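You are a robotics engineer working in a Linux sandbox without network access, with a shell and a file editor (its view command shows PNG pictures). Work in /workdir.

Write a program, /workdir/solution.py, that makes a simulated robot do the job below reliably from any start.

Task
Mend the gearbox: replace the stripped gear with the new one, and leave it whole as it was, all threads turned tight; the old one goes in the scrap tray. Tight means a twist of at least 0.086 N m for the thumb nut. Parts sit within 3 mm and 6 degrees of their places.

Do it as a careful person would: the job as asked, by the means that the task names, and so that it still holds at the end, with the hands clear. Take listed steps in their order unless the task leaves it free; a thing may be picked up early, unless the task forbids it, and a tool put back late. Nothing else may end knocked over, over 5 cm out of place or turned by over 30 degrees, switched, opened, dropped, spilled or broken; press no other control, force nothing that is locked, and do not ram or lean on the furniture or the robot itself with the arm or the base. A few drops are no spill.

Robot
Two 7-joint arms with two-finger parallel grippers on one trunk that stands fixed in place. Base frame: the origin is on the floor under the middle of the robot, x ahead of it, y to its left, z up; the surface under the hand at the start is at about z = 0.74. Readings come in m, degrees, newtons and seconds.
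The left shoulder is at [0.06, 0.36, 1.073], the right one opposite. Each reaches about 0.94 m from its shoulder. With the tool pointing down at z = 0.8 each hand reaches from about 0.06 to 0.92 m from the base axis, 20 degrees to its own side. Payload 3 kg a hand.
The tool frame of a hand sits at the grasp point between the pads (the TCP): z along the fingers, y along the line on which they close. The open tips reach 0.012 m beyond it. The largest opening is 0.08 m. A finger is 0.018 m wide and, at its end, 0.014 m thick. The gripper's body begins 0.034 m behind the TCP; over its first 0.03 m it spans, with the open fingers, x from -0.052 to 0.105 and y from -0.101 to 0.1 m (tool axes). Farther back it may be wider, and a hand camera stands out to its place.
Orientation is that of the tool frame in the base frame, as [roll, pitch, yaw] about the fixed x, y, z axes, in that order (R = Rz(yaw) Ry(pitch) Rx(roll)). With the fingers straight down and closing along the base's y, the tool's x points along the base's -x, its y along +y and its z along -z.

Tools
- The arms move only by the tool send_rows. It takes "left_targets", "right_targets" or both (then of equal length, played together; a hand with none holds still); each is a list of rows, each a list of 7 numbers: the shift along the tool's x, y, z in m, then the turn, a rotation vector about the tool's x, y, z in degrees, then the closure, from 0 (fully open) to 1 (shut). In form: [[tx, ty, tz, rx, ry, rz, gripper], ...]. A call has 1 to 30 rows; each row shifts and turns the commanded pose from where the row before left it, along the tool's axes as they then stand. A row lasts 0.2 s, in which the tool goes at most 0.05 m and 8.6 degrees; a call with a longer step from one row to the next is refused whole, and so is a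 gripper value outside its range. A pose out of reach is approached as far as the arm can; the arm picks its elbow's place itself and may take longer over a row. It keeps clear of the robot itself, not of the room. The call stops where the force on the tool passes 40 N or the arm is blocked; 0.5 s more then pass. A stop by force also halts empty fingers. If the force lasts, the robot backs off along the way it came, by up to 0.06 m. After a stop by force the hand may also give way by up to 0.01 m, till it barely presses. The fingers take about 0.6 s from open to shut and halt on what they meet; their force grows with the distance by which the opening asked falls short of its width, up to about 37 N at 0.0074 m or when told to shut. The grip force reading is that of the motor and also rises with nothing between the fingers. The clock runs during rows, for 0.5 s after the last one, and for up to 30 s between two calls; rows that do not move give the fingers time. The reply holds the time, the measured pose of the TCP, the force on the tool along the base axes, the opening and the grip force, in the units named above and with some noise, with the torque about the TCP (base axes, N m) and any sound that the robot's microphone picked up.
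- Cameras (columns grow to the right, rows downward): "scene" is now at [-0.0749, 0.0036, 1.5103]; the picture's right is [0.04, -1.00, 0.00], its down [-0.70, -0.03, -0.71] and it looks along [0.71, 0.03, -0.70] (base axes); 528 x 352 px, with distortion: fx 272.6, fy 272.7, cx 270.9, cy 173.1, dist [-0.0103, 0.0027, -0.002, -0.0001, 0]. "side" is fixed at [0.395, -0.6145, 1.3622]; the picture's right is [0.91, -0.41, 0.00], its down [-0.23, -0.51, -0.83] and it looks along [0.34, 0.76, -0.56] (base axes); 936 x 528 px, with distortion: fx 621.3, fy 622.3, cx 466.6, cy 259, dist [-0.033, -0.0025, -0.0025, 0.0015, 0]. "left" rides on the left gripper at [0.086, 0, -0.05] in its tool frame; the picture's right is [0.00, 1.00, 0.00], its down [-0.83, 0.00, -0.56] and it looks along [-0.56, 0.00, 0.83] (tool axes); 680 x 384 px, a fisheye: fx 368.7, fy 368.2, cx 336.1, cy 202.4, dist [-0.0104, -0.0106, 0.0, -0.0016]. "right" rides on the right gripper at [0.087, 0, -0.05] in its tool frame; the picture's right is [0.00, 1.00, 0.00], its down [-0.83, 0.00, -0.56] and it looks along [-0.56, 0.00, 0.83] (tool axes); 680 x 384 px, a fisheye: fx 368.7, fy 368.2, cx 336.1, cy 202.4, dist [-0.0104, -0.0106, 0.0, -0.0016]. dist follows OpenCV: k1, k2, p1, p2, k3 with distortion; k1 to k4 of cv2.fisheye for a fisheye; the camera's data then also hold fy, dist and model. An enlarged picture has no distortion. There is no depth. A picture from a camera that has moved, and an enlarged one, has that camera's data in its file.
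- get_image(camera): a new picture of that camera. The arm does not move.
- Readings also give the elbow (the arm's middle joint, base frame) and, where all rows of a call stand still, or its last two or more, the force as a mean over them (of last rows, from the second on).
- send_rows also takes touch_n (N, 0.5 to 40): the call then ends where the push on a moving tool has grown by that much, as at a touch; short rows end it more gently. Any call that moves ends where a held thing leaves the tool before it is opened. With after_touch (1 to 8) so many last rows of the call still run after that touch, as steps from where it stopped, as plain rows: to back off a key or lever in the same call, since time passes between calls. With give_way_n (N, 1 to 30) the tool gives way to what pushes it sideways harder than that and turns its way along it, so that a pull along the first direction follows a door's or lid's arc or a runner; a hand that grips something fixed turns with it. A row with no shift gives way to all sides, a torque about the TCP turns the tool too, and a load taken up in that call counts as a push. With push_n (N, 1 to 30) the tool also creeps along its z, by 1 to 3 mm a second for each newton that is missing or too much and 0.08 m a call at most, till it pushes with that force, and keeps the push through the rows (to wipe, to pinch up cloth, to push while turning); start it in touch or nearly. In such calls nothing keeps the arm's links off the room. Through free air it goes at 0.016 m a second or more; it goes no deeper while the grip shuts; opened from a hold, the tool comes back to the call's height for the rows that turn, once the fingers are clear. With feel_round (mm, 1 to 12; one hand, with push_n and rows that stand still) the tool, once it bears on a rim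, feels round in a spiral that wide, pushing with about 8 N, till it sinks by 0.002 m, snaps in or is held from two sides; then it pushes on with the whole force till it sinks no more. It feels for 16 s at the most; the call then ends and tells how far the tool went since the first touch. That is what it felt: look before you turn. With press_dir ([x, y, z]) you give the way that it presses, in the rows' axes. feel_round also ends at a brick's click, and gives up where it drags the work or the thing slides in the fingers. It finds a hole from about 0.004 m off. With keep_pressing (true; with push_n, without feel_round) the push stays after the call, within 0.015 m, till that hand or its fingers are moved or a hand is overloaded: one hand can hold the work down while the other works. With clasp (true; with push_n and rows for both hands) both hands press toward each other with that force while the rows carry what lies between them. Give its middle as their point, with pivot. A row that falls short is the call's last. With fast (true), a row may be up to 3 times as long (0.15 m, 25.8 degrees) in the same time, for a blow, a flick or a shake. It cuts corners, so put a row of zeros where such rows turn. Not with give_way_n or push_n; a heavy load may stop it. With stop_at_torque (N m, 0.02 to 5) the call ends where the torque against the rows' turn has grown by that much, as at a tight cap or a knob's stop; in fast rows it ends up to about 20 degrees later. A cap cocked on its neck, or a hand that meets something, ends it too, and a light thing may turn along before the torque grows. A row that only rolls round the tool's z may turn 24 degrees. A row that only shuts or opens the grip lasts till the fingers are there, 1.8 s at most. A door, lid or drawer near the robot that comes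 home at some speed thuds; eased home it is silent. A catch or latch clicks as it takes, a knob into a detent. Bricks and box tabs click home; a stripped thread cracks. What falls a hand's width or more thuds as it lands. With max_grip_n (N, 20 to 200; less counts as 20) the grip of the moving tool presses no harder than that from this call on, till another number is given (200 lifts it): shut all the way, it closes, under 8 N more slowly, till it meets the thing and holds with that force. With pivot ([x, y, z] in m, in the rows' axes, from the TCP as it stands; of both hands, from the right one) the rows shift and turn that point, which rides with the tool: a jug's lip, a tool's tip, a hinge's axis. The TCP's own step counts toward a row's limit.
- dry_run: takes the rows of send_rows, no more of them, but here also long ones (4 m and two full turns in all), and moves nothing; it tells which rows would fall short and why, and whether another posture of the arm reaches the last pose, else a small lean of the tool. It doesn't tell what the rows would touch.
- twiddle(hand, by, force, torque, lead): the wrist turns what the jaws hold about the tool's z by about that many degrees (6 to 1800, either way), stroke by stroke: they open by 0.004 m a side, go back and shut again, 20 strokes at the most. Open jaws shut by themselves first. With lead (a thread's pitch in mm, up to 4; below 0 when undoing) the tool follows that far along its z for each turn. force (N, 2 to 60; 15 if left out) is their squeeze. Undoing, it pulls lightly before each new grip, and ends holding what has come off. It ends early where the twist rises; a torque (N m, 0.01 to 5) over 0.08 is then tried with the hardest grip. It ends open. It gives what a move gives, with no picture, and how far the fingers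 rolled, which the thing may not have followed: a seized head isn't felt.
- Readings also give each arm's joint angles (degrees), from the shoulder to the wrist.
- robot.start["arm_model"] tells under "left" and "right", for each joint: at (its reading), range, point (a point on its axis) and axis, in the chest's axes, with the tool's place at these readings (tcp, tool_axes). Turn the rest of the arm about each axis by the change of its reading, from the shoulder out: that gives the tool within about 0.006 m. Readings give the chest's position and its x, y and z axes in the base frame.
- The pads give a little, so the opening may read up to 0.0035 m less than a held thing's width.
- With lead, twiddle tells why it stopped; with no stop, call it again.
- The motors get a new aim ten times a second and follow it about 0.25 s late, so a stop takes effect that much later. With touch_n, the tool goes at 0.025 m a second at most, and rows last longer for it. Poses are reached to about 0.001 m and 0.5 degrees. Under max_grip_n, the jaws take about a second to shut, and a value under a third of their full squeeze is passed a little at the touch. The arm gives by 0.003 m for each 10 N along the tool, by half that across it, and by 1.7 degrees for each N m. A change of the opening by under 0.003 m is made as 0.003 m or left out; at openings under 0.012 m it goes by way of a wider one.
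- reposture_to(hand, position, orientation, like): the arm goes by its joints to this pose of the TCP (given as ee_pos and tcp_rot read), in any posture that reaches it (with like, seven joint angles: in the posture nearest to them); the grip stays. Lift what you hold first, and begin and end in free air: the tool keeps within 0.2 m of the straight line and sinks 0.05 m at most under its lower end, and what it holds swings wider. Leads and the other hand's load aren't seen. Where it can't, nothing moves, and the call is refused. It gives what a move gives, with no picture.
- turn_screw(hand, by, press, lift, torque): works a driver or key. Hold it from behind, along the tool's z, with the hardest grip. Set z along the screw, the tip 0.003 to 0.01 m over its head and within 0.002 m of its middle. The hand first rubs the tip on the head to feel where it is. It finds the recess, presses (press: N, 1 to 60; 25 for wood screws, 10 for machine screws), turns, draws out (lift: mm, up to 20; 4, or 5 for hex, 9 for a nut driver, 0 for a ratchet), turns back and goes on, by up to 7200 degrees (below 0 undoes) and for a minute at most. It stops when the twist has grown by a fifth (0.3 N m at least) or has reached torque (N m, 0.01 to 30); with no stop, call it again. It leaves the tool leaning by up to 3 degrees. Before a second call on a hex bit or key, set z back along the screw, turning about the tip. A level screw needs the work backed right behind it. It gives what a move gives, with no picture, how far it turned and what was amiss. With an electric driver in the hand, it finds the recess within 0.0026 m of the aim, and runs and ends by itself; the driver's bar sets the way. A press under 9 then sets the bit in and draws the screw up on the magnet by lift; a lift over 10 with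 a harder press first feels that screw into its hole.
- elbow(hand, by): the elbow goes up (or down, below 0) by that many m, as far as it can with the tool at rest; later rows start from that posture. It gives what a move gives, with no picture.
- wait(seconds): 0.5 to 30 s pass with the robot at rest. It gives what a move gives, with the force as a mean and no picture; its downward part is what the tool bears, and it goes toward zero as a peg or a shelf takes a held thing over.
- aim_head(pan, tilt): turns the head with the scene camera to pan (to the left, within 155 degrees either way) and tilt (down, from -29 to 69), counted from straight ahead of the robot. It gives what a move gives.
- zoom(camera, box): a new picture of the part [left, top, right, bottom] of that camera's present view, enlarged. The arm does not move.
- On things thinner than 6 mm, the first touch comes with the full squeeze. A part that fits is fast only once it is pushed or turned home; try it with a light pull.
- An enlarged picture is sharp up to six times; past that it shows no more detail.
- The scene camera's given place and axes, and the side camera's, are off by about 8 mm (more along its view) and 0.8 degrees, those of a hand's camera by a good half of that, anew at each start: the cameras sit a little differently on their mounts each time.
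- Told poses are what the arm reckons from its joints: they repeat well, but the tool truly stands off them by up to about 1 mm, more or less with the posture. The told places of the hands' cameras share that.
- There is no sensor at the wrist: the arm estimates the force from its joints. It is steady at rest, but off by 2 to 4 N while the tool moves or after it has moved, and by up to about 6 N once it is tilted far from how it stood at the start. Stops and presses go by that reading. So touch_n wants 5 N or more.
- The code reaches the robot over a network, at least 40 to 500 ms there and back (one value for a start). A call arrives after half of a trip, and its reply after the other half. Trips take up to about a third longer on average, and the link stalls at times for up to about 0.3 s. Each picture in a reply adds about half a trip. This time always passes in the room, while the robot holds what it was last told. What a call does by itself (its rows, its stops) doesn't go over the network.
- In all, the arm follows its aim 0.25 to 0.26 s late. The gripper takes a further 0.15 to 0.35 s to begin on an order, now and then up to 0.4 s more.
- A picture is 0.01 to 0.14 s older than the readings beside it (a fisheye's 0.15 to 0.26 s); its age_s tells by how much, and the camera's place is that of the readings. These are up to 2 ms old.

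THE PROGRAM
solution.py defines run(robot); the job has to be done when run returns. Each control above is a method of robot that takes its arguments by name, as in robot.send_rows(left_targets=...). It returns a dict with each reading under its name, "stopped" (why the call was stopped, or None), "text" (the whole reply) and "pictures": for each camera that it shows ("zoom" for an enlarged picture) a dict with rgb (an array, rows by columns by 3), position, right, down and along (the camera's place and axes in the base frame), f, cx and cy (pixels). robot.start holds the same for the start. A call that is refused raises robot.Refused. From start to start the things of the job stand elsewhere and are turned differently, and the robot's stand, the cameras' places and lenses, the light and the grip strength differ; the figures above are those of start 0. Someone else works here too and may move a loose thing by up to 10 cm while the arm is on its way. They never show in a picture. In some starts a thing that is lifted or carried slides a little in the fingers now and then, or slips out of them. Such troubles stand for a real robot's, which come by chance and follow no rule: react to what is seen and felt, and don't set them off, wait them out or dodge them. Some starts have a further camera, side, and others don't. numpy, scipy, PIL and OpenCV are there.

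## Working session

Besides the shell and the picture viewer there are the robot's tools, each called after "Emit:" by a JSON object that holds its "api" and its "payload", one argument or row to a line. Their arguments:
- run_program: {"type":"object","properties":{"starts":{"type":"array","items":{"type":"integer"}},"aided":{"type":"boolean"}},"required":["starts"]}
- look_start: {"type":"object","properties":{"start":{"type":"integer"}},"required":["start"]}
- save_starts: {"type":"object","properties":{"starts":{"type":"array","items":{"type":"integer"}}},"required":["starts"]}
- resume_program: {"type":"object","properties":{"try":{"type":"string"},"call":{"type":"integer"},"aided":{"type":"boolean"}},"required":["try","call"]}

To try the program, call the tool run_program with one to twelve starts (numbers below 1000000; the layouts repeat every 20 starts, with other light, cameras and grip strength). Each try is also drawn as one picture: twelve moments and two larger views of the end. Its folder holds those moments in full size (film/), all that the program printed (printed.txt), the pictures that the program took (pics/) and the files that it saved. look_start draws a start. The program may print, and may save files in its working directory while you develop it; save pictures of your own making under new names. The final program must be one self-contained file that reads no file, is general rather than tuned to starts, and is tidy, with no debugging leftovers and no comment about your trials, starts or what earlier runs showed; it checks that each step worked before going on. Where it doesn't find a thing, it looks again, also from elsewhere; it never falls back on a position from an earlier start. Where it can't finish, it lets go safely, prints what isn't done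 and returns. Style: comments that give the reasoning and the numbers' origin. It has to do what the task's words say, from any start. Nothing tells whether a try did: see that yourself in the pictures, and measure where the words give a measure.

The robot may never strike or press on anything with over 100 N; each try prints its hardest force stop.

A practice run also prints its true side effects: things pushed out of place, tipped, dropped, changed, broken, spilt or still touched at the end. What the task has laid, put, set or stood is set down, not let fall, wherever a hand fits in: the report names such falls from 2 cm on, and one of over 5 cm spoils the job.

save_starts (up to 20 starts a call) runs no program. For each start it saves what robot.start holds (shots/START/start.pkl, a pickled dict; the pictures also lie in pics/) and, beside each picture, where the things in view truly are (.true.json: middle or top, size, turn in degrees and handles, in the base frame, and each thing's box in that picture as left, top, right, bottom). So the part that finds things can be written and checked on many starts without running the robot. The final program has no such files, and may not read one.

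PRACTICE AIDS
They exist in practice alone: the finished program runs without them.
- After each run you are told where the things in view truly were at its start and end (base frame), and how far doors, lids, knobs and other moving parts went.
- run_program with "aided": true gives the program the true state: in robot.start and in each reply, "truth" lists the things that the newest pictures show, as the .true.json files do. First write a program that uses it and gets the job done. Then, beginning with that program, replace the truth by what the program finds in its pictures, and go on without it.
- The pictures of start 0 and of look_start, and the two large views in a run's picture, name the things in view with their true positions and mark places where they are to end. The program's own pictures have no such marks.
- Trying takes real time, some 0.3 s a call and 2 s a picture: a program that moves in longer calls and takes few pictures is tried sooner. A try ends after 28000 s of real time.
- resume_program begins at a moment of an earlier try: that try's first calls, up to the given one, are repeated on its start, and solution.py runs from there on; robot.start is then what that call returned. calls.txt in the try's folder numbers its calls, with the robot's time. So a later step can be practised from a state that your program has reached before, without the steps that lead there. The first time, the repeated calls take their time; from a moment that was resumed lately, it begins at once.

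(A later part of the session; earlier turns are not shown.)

```bash
cd /workdir && sed -n 1,420p src/d_job.py
```

```text
# The job


class Job:
    def __init__(self, robot):
        readings = dict(robot.start)
        self.arms = [Arm(robot, readings, name) for name in ("right", "left")]
        self.arm = None                 # the one at work; the other waits aside
        self.grip = None                # how it holds its part
        self.table = TABLE_Z
        self.head_error = np.zeros(3)
        self.box = self.leaflet = None  # poses of the gearbox and of the leaflet's foot behind it
        self.tray = None
        self.survey = None              # the table as it was at first
        self.misses = 0                 # close looks that showed nothing
        self.scrapped = False           # the stripped gear was last set down in the tray
        self.nuts = [Part("thumb nut", NUT), Part("thumb nut", NUT)]
        self.cover = Part("cover", COVER)
        self.spacer = Part("spacer", SPACER)
        self.output = Part("output gear", OUTPUT)
        self.old = Part("stripped gear", OLD)
        self.new = Part("new gear", NEW)
        self.parts = [*self.nuts, self.cover, self.spacer, self.output, self.old, self.new]

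    def others(self, part):
        """The other parts, as far as their places are known."""
        return [other for other in self.parts if other.pose and other is not part]

    # Getting about

    @property
    def ceiling(self):
        """The height at which to cross; a cover that is held askew may hang far down."""
        askew = self.arm.held is self.cover and not self.grip.plain
        return self.table + TRAVEL + 0.09 * askew

    def rise(self):
        if self.arm.aim[2] < self.ceiling - 0.003:
            self.arm.move(raised(self.arm.aim, self.ceiling))

    def travel(self, xy, z, yaw, lean=0.0):
        """Go up, across over everything, and down."""
        self.rise()
        heights = [z] if z >= self.ceiling else [self.ceiling, z]
        self.arm.move(*(raised(xy, height) for height in heights), yaw=yaw, lean=lean)

    def retire(self):
        """Take the arm at work aside, out of the other's way and of the head camera's view."""
        if self.arm:
            self.rise()
            self.arm.rest()
            self.arm = None

    def switch(self, arm):
        if arm is not self.arm:
            self.retire()
            self.arm = arm

    def use(self, place, goal=None):
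        """Choose the arm for a place: one that also reaches the goal, by preference the one at work."""
        def cost(arm):
            beyond = 0 if goal is None else arm.shortfall(goal)
            return (100 * arm.shortfall(place) + (beyond > 0) + beyond
                    + 0.1 * (arm is not self.arm) + 0.01 * arm.stretch(place))
        self.switch(min(self.arms, key=cost))

    def work_yaw(self):
        """The yaw in the wrist's mid-range at which the fingers close across the gearbox."""
        return nearest(self.box.heading, self.arm.middle_yaw(self.box.middle), 180)

    def on_box(self, along, across, height):
        return raised(self.box.middle + self.box.axes @ [along, across, 0], self.table + height)

    def slab(self, along, length, width, low, high):
        return Block(self.on_box(along, 0, (low + high) / 2), self.box.axes, (length, width, (high - low) / 2))

    def from_box(self, place):
        """The distance from the line between the studs."""
        along, across = ((place - self.box.middle) @ self.box.axes).T[:2]
        return np.hypot(np.maximum(np.abs(along) - STUD_SPAN, 0), across).T

    def from_leaflet(self, place):
        return (self.leaflet.middle - place)[..., :2] @ self.leaflet.axes[:2, 0]

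    # Looking

    def head_views(self):
        """The table ahead, then to either side."""
        self.retire()
        for pan in (0, 25, -25):
            self.arms[0].call("aim_head", pan=pan, tilt=48)
            # The middle half of the picture spans the metre of table that the arms reach.
            reply = self.arms[0].call("zoom", camera="scene", box=[128, 85, 400, 267])
            yield View(reply["pictures"]["zoom"], self.head_error)

    def look(self, target, half, height=LOOK):
        """Two views of the target from opposite sides, so that the camera's errors cancel."""
        arm, place = self.arm, target.copy()
        if self.leaflet:    # the turning hand needs 0.11 all round, of which the leaflet's lean gives 0.08
            place -= max(0, 0.035 - self.from_leaflet(place)) * self.leaflet.axes[:, 0]
        stretch = arm.stretch(place)
        xy = arm.shoulder + (place[:2] - arm.shoulder) * np.clip(stretch, NEAR, REACH) / stretch
        twist = (0, 40, -40)[self.misses % 3]   # after a miss, so that glare and shadows fall elsewhere
        first, second = sorted(arm.middle_yaw(xy) + twist + np.array([-90, 90]),
                               key=lambda yaw: abs(yaw - arm.aim_angles()[0]))
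        self.travel(xy, target[2] + height, first)
        arm.must([STILL])   # a picture may be 0.26 s old
        views = [arm.view(target, half)]
        arm.must(arm.roll(second) + [STILL])
        return views + [arm.view(target, half)]

    def overview(self, place):
        """Maps of the table round a place, from high above it."""
        self.use(place)
        return [Survey(view, self.table + 0.008) for view in self.look(raised(place, self.table), 0.2, 0.28)]

    def fit_both(self, views, kind, xy, floor, taken):
        """Fit a standing part in each view by itself, and make one pose of the two."""
        a, b = (fit_standing(view, kind, xy, floor, taken) for view in views)
        score = min(a.score, b.score)
        if score < kind.doubt[0] or a.upright != b.upright:
            return Pose(None)
        middle = (a.middle + b.middle) / 2
        if self.arm.camera_error is None:
            # At a known height the views differ by twice the camera's error across the line of
            # sight, and the part's size tells the error along it.
            sight = np.mean([(view.eye - middle) @ view.hand_axes for view in views], 0)
            self.arm.camera_error = ((b.middle - middle) @ views[0].hand_axes
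                                     + (2 / (a.scale + b.scale) - 1) * sight)
        else:
            crossed, miss = crossing(views, [a.middle, b.middle])
            if miss > 0.003:
                return Pose(None)
            if abs(crossed[2] - middle[2]) > 0.003:     # the crossing's height is good to 2 mm
                middle = crossed
        return Pose(middle, turned((a.heading + nearest(b.heading, a.heading, 180)) / 2, a.tilt), score)

    def fit_single(self, view, kind, xy, taken):
        """Fit a part that the gearbox hides from the other side: on the table or the base plate."""
        pose = fit_tumbled([view], kind, xy, [self.table], taken)
        if pose.score < kind.doubt[1] - 0.03:
            return Pose(None)
        sight = view.eye - pose.middle
        higher = pose.middle + PLATE[-1] * sight / sight[2]
        if self.slab(*PLATE).gap(raised(higher, self.table + PLATE[-1] / 2)) < 0:
            pose.middle = higher
        return pose

    def recognise(self, views, part, xy, floor):
        """The part's pose near xy and about that floor, or None."""
        kind, (least, sure) = part.kind, part.kind.doubt
        # No part is inside another, save that the cover goes over them, and no nut is over the other.
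        taken = [block for other in self.others(part) for block in other.blocks() if kind is not COVER]
        taken += [Block(other.pose.middle, np.eye(3), (0, 0, 0.03), kind.radius)
                  for other in self.others(part) if other.kind is kind]
        poses = [self.fit_both(views, kind, xy, floor, taken)]
        low = floor < self.table + 0.04
        if poses[0].score < sure and self.box:
            # It may lie any way up: on the table, in the tray, or anywhere on the gearbox.
            floors = self.table + (np.array([0, 0.005]) if low else np.arange(0.062, STUD_TOP + 0.003, 0.004))
            poses.append(fit_tumbled(views, kind, xy, floors, taken))
            if low and max(pose.score for pose in poses) < least and kind is not COVER:
                poses += [self.fit_single(view, kind, xy, taken) for view in views]
        poses = [pose for pose in poses     # none sticks in the table by more than the fit's error
                 if pose.score > least and pose.middle[2] - kind.depth(pose.axes) > self.table - 0.005]
        if not poses:
            return None
        pose = max(poses, key=lambda pose: pose.score)
        if kind is SPACER and pose.tilt > 90:   # it is the same at both ends
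            pose = pose.flipped()
        if kind is COVER and pose.axes[:, 0] @ part.pose.axes[:, 0] < 0:    # so is the cover, but
            pose.axes = pose.axes * [-1, -1, 1]                             # it goes back as it was
        return pose

    def inspect(self, part, xy, floor, again=True):
        """Look closely for the part near xy, at about that height. Return whether it is there."""
        views = self.look(raised(xy, floor + part.kind.height), SPAN + part.kind.radius + 0.005)
        pose = self.recognise(views, part, xy, floor)
        if not pose:
            self.misses += 1
            return False
        part.pose, part.fallen = pose, False
        if again and (distance(pose.middle, xy) > 0.015 or abs(part.foot - floor) > 0.015):
            return self.inspect(part, pose.middle, part.foot, again=False)
        return True

    def places_for(self, part):
        """Places at which to look for a part, at the height of its floor; the likeliest first."""
        last = (part.pose or self.box).middle
        # Things that were there from the start, and the other nut, only look like it.
        known = [xy for xy, _ in self.survey.candidates(part.kind) if part.pose]
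        known += [other.pose.middle for other in self.others(part) if other.kind is part.kind]

        def by_distance(places):
            return sorted(places, key=lambda place: distance(place, last))

        def likely(surveys):
            found = [(distance(xy, last) - 0.3 * clear, raised(xy, self.table)) for survey in surveys
                     for xy, clear in survey.candidates(part.kind)
                     if min(arm.shortfall(xy) for arm in self.arms) < 0.05 and self.from_box(xy) > 0.02
                     and self.from_leaflet(xy) > 0 and all(distance(xy, other) > 0.02 for other in known)]
            return [place for _, place in sorted(found, key=lambda item: item[0])[:4]]

        on_top = by_distance(self.on_box(along, 0, 0.085) for along in (-0.03, 0.03))
        if part.pose:
            if not part.fallen:
                yield raised(last, part.foot)
            elif self.from_box(last) > 0.04:
                yield raised(last, self.table)
            if self.from_box(last) < 0.07:
                yield from on_top
            yield from likely(self.overview(last))
        else:
            yield from likely([self.survey])
        yield from likely(self.overview(self.box.middle + [0.09, 0, 0]))    # hidden from the head
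        for view in self.head_views():
            yield from likely([Survey(view, self.table + 0.008)])
        yield from on_top
        yield from by_distance(self.on_box(along, across, 0) for along in (-0.09, 0, 0.09)
                               for across in (-0.05, 0.05))

    def locate(self, part, goal=None):
        """Find the part's pose, with the arm that is to carry it to the goal."""
        for _ in range(2):
            tried = []
            for place in self.places_for(part):
                if all(math.dist(place, other) > 0.02 for other in tried):
                    tried.append(place)
                    self.use(place, goal)
                    if self.inspect(part, place, place[2]):
                        if self.arm.shortfall(part.pose.middle):
                            self.use(part.pose.middle, goal)
                        return
        raise Stuck(f"the {part.name} is nowhere to be seen")

    def find_gearbox(self):
        """Find the nuts, and on them measure the errors of all three cameras."""
        for view in self.head_views():
            seen = Survey(view, self.table + NUT.seat + 0.009).nuts_on_cover()
            if seen and self.inspect_nuts(seen):
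                break
        else:
            raise Stuck("no gearbox is to be seen")
        a, b = (nut.pose.middle for nut in self.nuts)
        self.box = Pose((a + b) / 2, turned(bearing(b - a)))
        self.head_error[:2] = (self.box.middle - np.mean(seen, 0))[:2]
        view.eye += self.head_error
        self.survey = Survey(view, self.table + 0.008)
        self.tray = self.survey.tray()
        self.leaflet = self.survey.leaflet(raised(self.box.middle, self.table))
        # The fingertips have to work 2.5 mm over the cover, so its height is felt.
        self.travel(self.box.middle, self.ceiling, self.work_yaw())
        higher = self.feel_top(self.cover, self.box.middle, 0.02)
        self.table += higher
        for arm in self.arms:
            if arm.camera_error is not None:
                arm.camera_error[0] -= higher * 0.087 / (LOOK + 0.05)   # the parallax of that height
        for part in self.parts:
            self.mark_seat(part, (part.pose or self.box).middle)

    def inspect_nuts(self, seen):
        """The farther arm looks at one nut, then the nearer arm at both."""
        far, near = sorted(self.arms, key=lambda arm: -arm.stretch(np.mean(seen, 0)))
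        pairs = sorted(zip(self.nuts, seen), key=lambda pair: far.stretch(pair[1]))
        for arm, (nut, xy) in ((far, pairs[0]), (near, pairs[0]), (near, pairs[1])):
            self.switch(arm)
            if not self.inspect(nut, xy, self.table + NUT.seat) and arm is near:
                return False
        return abs(distance(*(nut.pose.middle for nut in self.nuts)) - 2 * STUD_SPAN) < 0.004

    def mark_seat(self, part, xy):
        part.seat = Pose(raised(xy, self.table + part.kind.seat + part.kind.height / 2), self.box.axes)
        if part is not self.new:
            part.pose = part.seat

    def find_tray(self):
        """See the tray from where the hand is, which is about over its last known place."""
        view = self.arm.view(raised(self.tray, self.table), 0.2)
        self.tray = Survey(view, self.table + 0.015).tray()
        if self.tray is None:
            raise Setback("the scrap tray is not where it was")

    # Choosing a grip

    def blocks(self, part):
        """What stands round a part."""
        blocks = [self.slab(*sizes) for sizes in (PLATE, *LEGS, MOTOR, HOUSING)]
        blocks += [Block(raised(other.seat.middle, self.table), np.eye(3), (0, 0, other.kind.entry), 0.003)
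                   for other in (*self.nuts, self.output, self.old)]                    # studs, shafts
        blocks += [block for other in self.others(part) for block in other.blocks()]
        if self.tray is not None and distance(self.tray, part.pose.middle) > 0.05:
            blocks.append(Block(raised(self.tray, self.table), np.eye(3), (0, 0, 0.022), 0.065))
        leaning = self.leaflet.axes @ turned(0, 27)
        return blocks + [Block(self.leaflet.middle + 0.1 * leaning[:, 0], leaning, (0.1, 0.3, 0.3))]

    def cover_grips(self, part):
        """Across the width; anywhere along it, if need be."""
        pose, middle = part.pose, self.arm.middle_yaw(part.pose.middle)
        if abs(pose.axes[2, 1]) > 0.7:
            return      # it lies on its side
        for turn, along, up, lean in product((0, 180), (0, -0.025, 0.025, -0.048, 0.048), (0.009, -0.009), LEANS):
            # Turn 0 leaves it the same way round on the gearbox.
            yaw = nearest(pose.heading + self.work_yaw() - self.box.heading + turn, middle)
            grip = Grip(COVER, pose, pose.middle + pose.axes @ [along, 0, up], yaw, lean, COVER.width, 0.024)
            yield grip, 0.02 * (turn > 0 and grip.plain) + 0.1 * abs(along) - 0.2 * (grip.place - pose.middle)[2]

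    def grips(self, part):
        """Ways to take a round part as it lies, each with a cost for its drawbacks."""
        kind, pose, arm = part.kind, part.pose, self.arm
        middle, toward = arm.middle_yaw(pose.middle), bearing(pose.axes[:, 2])
        yaws = [nearest(toward, middle), nearest(toward + 180, middle), *np.arange(middle - 135, middle + 136, 15)]
        low, high, radius, _ = max(kind.drums, key=lambda drum: drum[2])
        for yaw, lean in product(yaws, LEANS):
            if pose.tilt < 25:  # by the hub
                place = pose.middle + (kind.grip - kind.height / 2) * pose.axes[:, 2]
                yield (Grip(kind, pose, place + (hand_depth(lean) - TIP) * UP, yaw, lean, kind.width),
                       0.00002 * abs(yaw - middle - 15 * arm.side))
                continue
            # Tipped: across the widest drum and square to the axis, so that leaning the hand
            # turns the axis up. A grip askew only serves to get the part into the open.
            centre = pose.middle + (low + high - kind.height) / 2 * pose.axes[:, 2]
            axes = tool_axes(yaw, lean)
            for shift in (-0.004, 0, 0.004):
                place = raised(centre[:2] + shift * unit(yaw), max(centre[2], part.foot + 0.0015 + hand_depth(lean)))
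                across, _, along = (centre - place) @ axes
                hold = min(TIP - along, 0.009 - abs(across))    # how far the pads reach past the centre
                if hold > -0.001:
                    yield (Grip(kind, pose, place, yaw, lean, 2 * radius),
                           0.03 * abs(axes[:, 1] @ pose.axes[:, 2]) + 3 * max(0, 0.004 - hold) + 0.1 * abs(shift))

    def choose_grip(self, part):
        """The best grip that has not failed before, and how near the hand comes to anything."""
        arm, blocks, options = self.arm, self.blocks(part), []
        if part is self.cover:
            blocks += part.blocks()
        for grip, cost in self.cover_grips(part) if part is self.cover else self.grips(part):
            cost += 10 * (arm.strain(grip.place, grip.yaw, grip.lean)
                          + max(0, self.table + hand_depth(grip.lean) - grip.place[2]))
            cost += 0.2 * sum(math.dist(grip.place, failed.place) < 0.01
                              and abs(nearest(grip.yaw - failed.yaw, 0, 180)) < 25 for failed in part.failed_grips)
            if part.pose.upright:
                cost += 0.008 * (not grip.plain) + 0.0002 * abs(grip.lean)
            else:
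                cost += 0.4 * grip.release()[1]
            options += [(cost, grip), (cost + 0.015, replace(grip, play=0.008))]
            if grip.lean:
                options += [(cost + 0.01, replace(grip, slanted=True))]
        best = (math.inf, None, -1)
        for cost, grip in sorted(options, key=lambda option: option[0]):
            if cost > best[0]:
                break
            room = gaps(grip.sweep(), blocks)
            cost += 20 * np.maximum(0.006 - room, 0).sum()
            if cost < best[0]:
                best = (cost, grip, room.min())
        return best[1:]

    # Taking and leaving

    def pick(self, part):
        """Take the part, which has just been located, and lift it."""
        arm, kind = self.arm, part.kind
        if part.on_axis:
            standing = Pose(part.pose.middle, self.box.axes)
            self.grip = Grip(kind, standing, standing.middle + (kind.grip - kind.height / 2) * UP,
                             self.work_yaw(), 0, kind.width)
        else:
            self.grip, room = self.choose_grip(part)
            cramped = room < 0.004 * (len(part.failed_grips) - 1)   # a tight grip is worth one try
            if not self.grip or (cramped and part.foot < self.table + 0.04):
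                self.drag(part)
                raise Setback(f"the {part.name} had to be pulled clear first")
        if part.on_axis and kind is NUT:
            self.unscrew(part)
        else:
            self.close_on(part, self.grip)
        self.rise()

    def close_on(self, part, grip):
        arm, start = self.arm, grip.place + 0.05 * grip.way_out
        arm.set_gap(grip.width + grip.play)
        self.travel(start, max(start[2], self.ceiling), grip.yaw, grip.lean)
        part.failed_grips.append(grip)
        if arm.feel(start, 12):
            raise Setback(f"the hand does not get to the {part.name}")
        arm.feel(grip.place)
        least, most = grip.width - 0.002, grip.width
        if not part.pose.upright:   # the fingers may catch it anywhere, even from corner to corner
            least, most = 0.6 * grip.width, np.ptp(part.kind.hull @ part.pose.axes.T @ arm.axes[:, 1])
        if math.dist(arm.pos, grip.place) > 0.005 or not arm.take(part, least, most + 0.003):
            arm.open(grip.width + grip.play)
            arm.move(start)
            raise Setback(f"the fingers missed the {part.name}")
        part.failed_grips.pop()
        if grip.slanted:
            arm.move(start)

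    def drag(self, part):
        """With a fingertip, pull a part into the open, or the cover from its side onto its rim."""
        arm, kind, pose, blocks = self.arm, part.kind, part.pose, self.blocks(part)
        shifts = np.linspace(0, 0.08, 9)[:, None, None]
        edges = pose.middle + kind.hull @ pose.axes.T
        on_side = kind is COVER and abs(pose.axes[2, 1]) > 0.7

        def hindrance(way):
            end = pose.middle + 0.08 * way
            return (np.maximum(-gaps(edges + shifts[1:] * way, blocks), 0).sum() + arm.shortfall(end)
                    - 0.1 * min(self.from_box(end), 0.16) + 0.004 * on_side * (way @ pose.axes[:, 2]))

        way = min((raised(unit(angle), 0) for angle in range(0, 360, 15)), key=hindrance)
        top = raised(pose.middle + 0.15 * kind.radius * way, edges[:, 2].max())

        def place(yaw, lean):   # of the TCP, when the fingertips' lowest edge is on the part
            return top - tool_axes(yaw, lean) @ [-0.009 * np.sign(lean), 0, TIP]

        def drawback(angles):
            hand = place(*angles) + hand_outline(0) @ tool_axes(*angles).T
            return (arm.strain(place(*angles), *angles) + 0.00001 * abs(angles[1])
```

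```bash
cd /workdir && sed -n 420,670p src/d_job.py
```

```text
            return (arm.strain(place(*angles), *angles) + 0.00001 * abs(angles[1])
                    - min(gaps(hand + shifts * way, blocks).min(), 0.015))

        angles = min(product(arm.middle_yaw(top) + np.arange(-135, 136, 15), LEANS), key=drawback)
        over = place(*angles) + 0.008 * UP
        arm.set_gap(0)
        self.travel(over + 0.08 * way, self.ceiling, *angles)
        arm.feel(over + 0.08 * way, 12)     # in by the way out, which is known to be free
        arm.feel(over, 12)
        arm.feel(raised(arm.aim, self.table + hand_depth(angles[1])))
        arm.send(arm.path([arm.aim + 0.08 * way], 0.005), push_n=6, press_dir=(-arm.aim_axes[2]).tolist())
        part.pose, part.fallen, part.failed_grips = Pose(top + 0.045 * way, pose.axes), True, []

    def set_down(self, xy, floor, yaw):
        """Stand the held part down by touch, as upright as the hand can turn it."""
        arm, grip, part = self.arm, self.grip, self.arm.held
        lean = 0 if grip.plain else grip.release()[0]
        held = grip.held(yaw, lean)
        xy, z = xy[:2] - held.middle[:2], floor + max(grip.height(lean), hand_depth(lean))
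        self.travel(xy, z + 0.035, yaw, lean)
        arm.feel(raised(xy, z - 0.02), expected=z)
        if grip.plain and arm.pos[2] > z + 0.011:   # it slides in the fingers by less than that
            self.survey.bare[distance(self.survey.places, xy) < part.kind.radius] = False
            raise Setback(f"something is in the way of the {part.name}")
        part.pose = Pose(raised(arm.pos + held.middle, floor + part.kind.depth(held.axes)), held.axes)
        part.fallen = not held.upright
        arm.open(arm.opening + 0.016)
        self.rise()

    def free_spot(self, part, room, least=NEAR, most=REACH):
        """A place on the bare table in front, near the gearbox and if possible for both arms."""
        places = self.survey.places
        clear = ndimage.distance_transform_edt(self.survey.bare) * Survey.CELL
        for other in self.others(part):
            clear = np.minimum(clear, distance(places, other.pose.middle) - other.kind.radius)
        if self.tray is not None:
            clear = np.minimum(clear, distance(places, self.tray) - 0.07)
        # The gripper's body, 0.1 to either side, must stay off the housing.
        stretch = self.arm.stretch(places)
        usable = ((self.from_box(places) > 0.15) & (places[..., 0] < self.box.middle[0] - 0.05)
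                  & (places[..., 0] > 0.33) & (stretch > least + 0.03) & (stretch < most - 0.015))
        farther = np.max([arm.stretch(places) for arm in self.arms], 0)
        cost = (distance(places, self.box.middle) + 20 * np.maximum(room - clear, 0)
                + 3 * np.maximum(farther - REACH + 0.015, 0))
        return places[usable][cost[usable].argmin()]

    def park(self):
        """Leave the held part on the table."""
        arm, grip, part = self.arm, self.grip, self.arm.held
        if grip.plain:
            self.set_down(self.free_spot(part, part.kind.radius + 0.04), self.table, self.work_yaw())
            return
        # The hand leans toward the shoulder: its wrist is then up to 0.17 nearer than the part,
        # and 0.1 farther when it comes back to turn the part some more.
        xy = self.free_spot(part, 0.13, NEAR + 0.12, REACH - 0.09)
        away = bearing(xy[:2] - arm.shoulder)
        self.set_down(xy, self.table, away + 180 * arm.side * (grip.release()[0] > 0))

    def feel_top(self, part, xy, margin):
        """Press on a part in its place. Return how much higher it is than it should be."""
        arm, top = self.arm, self.table + part.kind.seat + part.kind.height + TIP
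        arm.move(raised(xy, top + margin))
        arm.open(0.0095)    # astride the shafts and studs, yet on the narrowest hub
        arm.feel(raised(xy, top - margin), expected=top)
        height = arm.pos[2] - top
        self.rise()
        return height

    # Nuts

    def stroke(self, sense, force):
        """Let go of the nut, roll back, grip, and turn it down (1) or up (-1) along its thread."""
        arm, rows = self.arm, STROKE // 24
        start = arm.middle_yaw(arm.aim) + sense * STROKE / 2
        arm.set_gap(0.028)
        arm.must([STILL, *arm.roll(start), [*STILL, 1]]
                 + [[0, 0, sense * PITCH * 24 / 360, 0, 0, sense * 24]] * rows, max_grip_n=force)
        if abs(arm.opening - NUT.width) > 0.003:
            raise Setback("the fingers missed the thumb nut")

    def unscrew(self, nut):
        """Turn the nut until it follows a light pull, and hold it."""
        arm, xy, z = self.arm, nut.pose.middle, self.table + NUT.seat + NUT.grip
        arm.set_gap(0.032)
        self.travel(xy, z + 0.025, self.grip.yaw)
        if arm.feel(raised(xy, z)):
            raise Setback("the fingers do not get round the thumb nut")
        needed = math.ceil(THREAD / PITCH * 360 / STROKE)
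        for count in range(1, needed + 8):
            # A light grip centres itself best, but the first stroke has to break the nut loose.
            self.stroke(-1, 20 if 1 < count < needed else GRIP_N)
            if count >= needed:
                if not arm.send(arm.path([arm.aim + 0.006 * UP], 0.003), touch_n=9):
                    arm.held = nut
                    return
                arm.open(0.028)
                arm.move(raised(arm.aim, z + THREAD))
        raise Setback("the thumb nut does not come off")

    def screw(self):
        """Run the nut, which rests on the start of its thread, down and make it tight."""
        arm, xy, z = self.arm, self.arm.pos, self.table + NUT.seat + NUT.grip
        arm.must([[0, 0, 0, 0, 0, 20]] * 6, push_n=5)   # pressed on, so that the thread catches
        arm.open(0.028)
        arm.move(raised(xy, z + THREAD))
        for _ in range(int(THREAD / PITCH * 360 / STROKE) - 1):
            self.stroke(1, 20)
        arm.open(0.028)
        arm.must(arm.roll(arm.middle_yaw(xy)))
        # The last turn is left to twiddle, which measures the twist. It is tight once the torque
        # is reached again with hardly any further turn.
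        for _ in range(8):
            arm.move(raised(xy, z))
            reply = arm.call("twiddle", hand=arm.name, by=360, force=15, lead=PITCH * 1000, torque=TIGHT_NM)
            arm.resync()
            arm.set_gap(arm.opening)
            if "torque asked" in (reply["stopped"] or "") and abs(reply["fingers rolled"]) < 30:
                return
        raise Setback("the thumb nut does not get tight")

    # The steps. Each returns whether it is done, and otherwise is called again.

    def find_spare(self, part):
        """Once its place is known, the new gear is not taken for the output gear, which is as grey."""
        self.locate(part, self.box.middle)
        return True

    def find_shafts(self, spacer):
        """The spacer marks the output shaft, 0.021 from the middle; the idler's is 0.009 beyond it."""
        self.use(self.box.middle)
        if not self.inspect(spacer, self.box.middle, self.table + SPACER.seat, again=False):
            raise Setback("the spacer is not to be seen in the gearbox")
        side = np.sign((spacer.pose.middle - self.box.middle) @ self.box.axes[:, 0])
        for part, along in ((spacer, 0.021), (self.output, 0.021), (self.old, -0.009), (self.new, -0.009)):
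            self.mark_seat(part, self.on_box(side * along, 0, 0))
        return True

    def take_off(self, part):
        untouched = part.pose is part.seat
        self.locate(part)
        if untouched and part.on_axis and part is not self.cover:
            part.seat = Pose(raised(part.pose.middle, part.seat.middle[2]), self.box.axes)
        # A part that has fallen clear may wait where it is, but the cover could hide another.
        if part.foot > self.table + 0.02 or self.from_box(part.pose.middle) < 0.1 or part is self.cover:
            self.pick(part)
            self.park()
        return not part.fallen

    def scrap(self, part):
        if self.tray is None:
            self.tray = next((tray for view in self.head_views()
                              if (tray := Survey(view, self.table + 0.015).tray()) is not None), None)
        if self.tray is None:
            raise Setback("the scrap tray is nowhere to be seen")
        self.locate(part, self.tray)
        # If it fell into the tray, it is set down there afresh, unless the fingers cannot get it.
        if distance(part.pose.middle, self.tray) < 0.07 and (self.scrapped or len(part.failed_grips) > 2):
            self.find_tray()
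            if distance(part.pose.middle, self.tray) < 0.04 and part.foot < self.table + 0.012:
                return True
        self.scrapped = False
        self.pick(part)
        for _ in range(3):
            if self.arm.shortfall(self.tray) or not self.grip.plain:
                break
            self.travel(self.tray, self.ceiling, self.work_yaw())
            self.find_tray()
            if distance(self.tray, self.arm.pos) < 0.015:
                self.set_down(self.tray, self.table + 0.004, self.work_yaw())
                self.scrapped = True
                return False    # the next call sees whether it is in
        self.park()
        return False

    def put_on(self, part):
        kind, seat = part.kind, part.seat.middle
        self.locate(part, seat)
        self.pick(part)
        arm = self.arm
        if not self.grip.plain or arm.shortfall(seat) > 0.01:
            self.park()     # to be taken afresh, or by the other arm
            return False
        home = self.table + kind.seat + kind.grip + THREAD * (kind is NUT)
        entry = self.table + kind.entry + kind.grip
        self.travel(seat, entry + 0.012, self.work_yaw())
        arm.feel(raised(seat, home - 0.004), expected=home)
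        if arm.pos[2] > home + 0.002:
            arm.send([STILL] * 3, push_n=8, feel_round=4)
        if arm.pos[2] > home + 0.002 and kind.toothed:  # rock the teeth into mesh
            arm.send([[0, 0, 0, 0, 0, turn] for turn in [3] * 4 + [-3] * 4], push_n=8)
        if arm.pos[2] > entry - 0.0015:
            raise Setback(f"the {part.name} does not go on")
        part.pose = Pose(raised(arm.pos, seat[2]), self.box.axes)
        if kind is NUT:
            self.screw()
        else:
            arm.open(kind.width + 0.012)
        # The task allows 3 mm; the touch is good to about 1.
        return abs(self.feel_top(part, part.pose.middle, 0.012)) < 0.002

    def free_hand(self):
        """After a setback: park what is held, or let go and rise."""
        if self.arm and self.arm.held:
            self.rise()
            self.park()
        elif self.arm and self.arm.aim[2] < self.ceiling - 0.003:
            self.arm.open(self.arm.opening + 0.008)
            self.rise()

    def persist(self, step, part):
        for _ in range(ROUNDS):
            try:
                self.free_hand()
                if step(part):
                    return
            except Setback as why:
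                print(f"Setback: {why}.")
                self.arms[0].call("wait", seconds=2)    # for whatever has fallen to come to rest
        raise Stuck(f"gave up on the {part.name}")

    def mend(self):
        steps = [(self.find_spare, "find", self.new)]
        steps += [(self.take_off, "take off", part) for part in (*self.nuts, self.cover)]
        steps += [(self.find_shafts, "find", self.spacer)]
        steps += [(self.take_off, "take off", part) for part in (self.spacer, self.output)]
        steps += [(self.scrap, "scrap", self.old)]
        steps += [(self.put_on, "put on", part)
                  for part in (self.new, self.output, self.spacer, self.cover, *self.nuts)]
        steps += [(self.scrap, "check on", self.old)]
        try:
            for arm in self.arms:
                arm.rest()
            self.find_gearbox()
            while steps:
                step, _, part = steps[0]
                self.persist(step, part)
                steps.pop(0)
            print("The gearbox is mended.")
        except (Setback, Stuck) as why:
            print(f"Stopped: {why}. Not done:", ", ".join(f"{verb} the {part.name}" for _, verb, part in steps))
        for _ in range(3):
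            try:
                self.free_hand()
                self.retire()
                return
            except Setback as why:
                print(f"Setback: {why}.")


def run(robot):
    Job(robot).mend()
```

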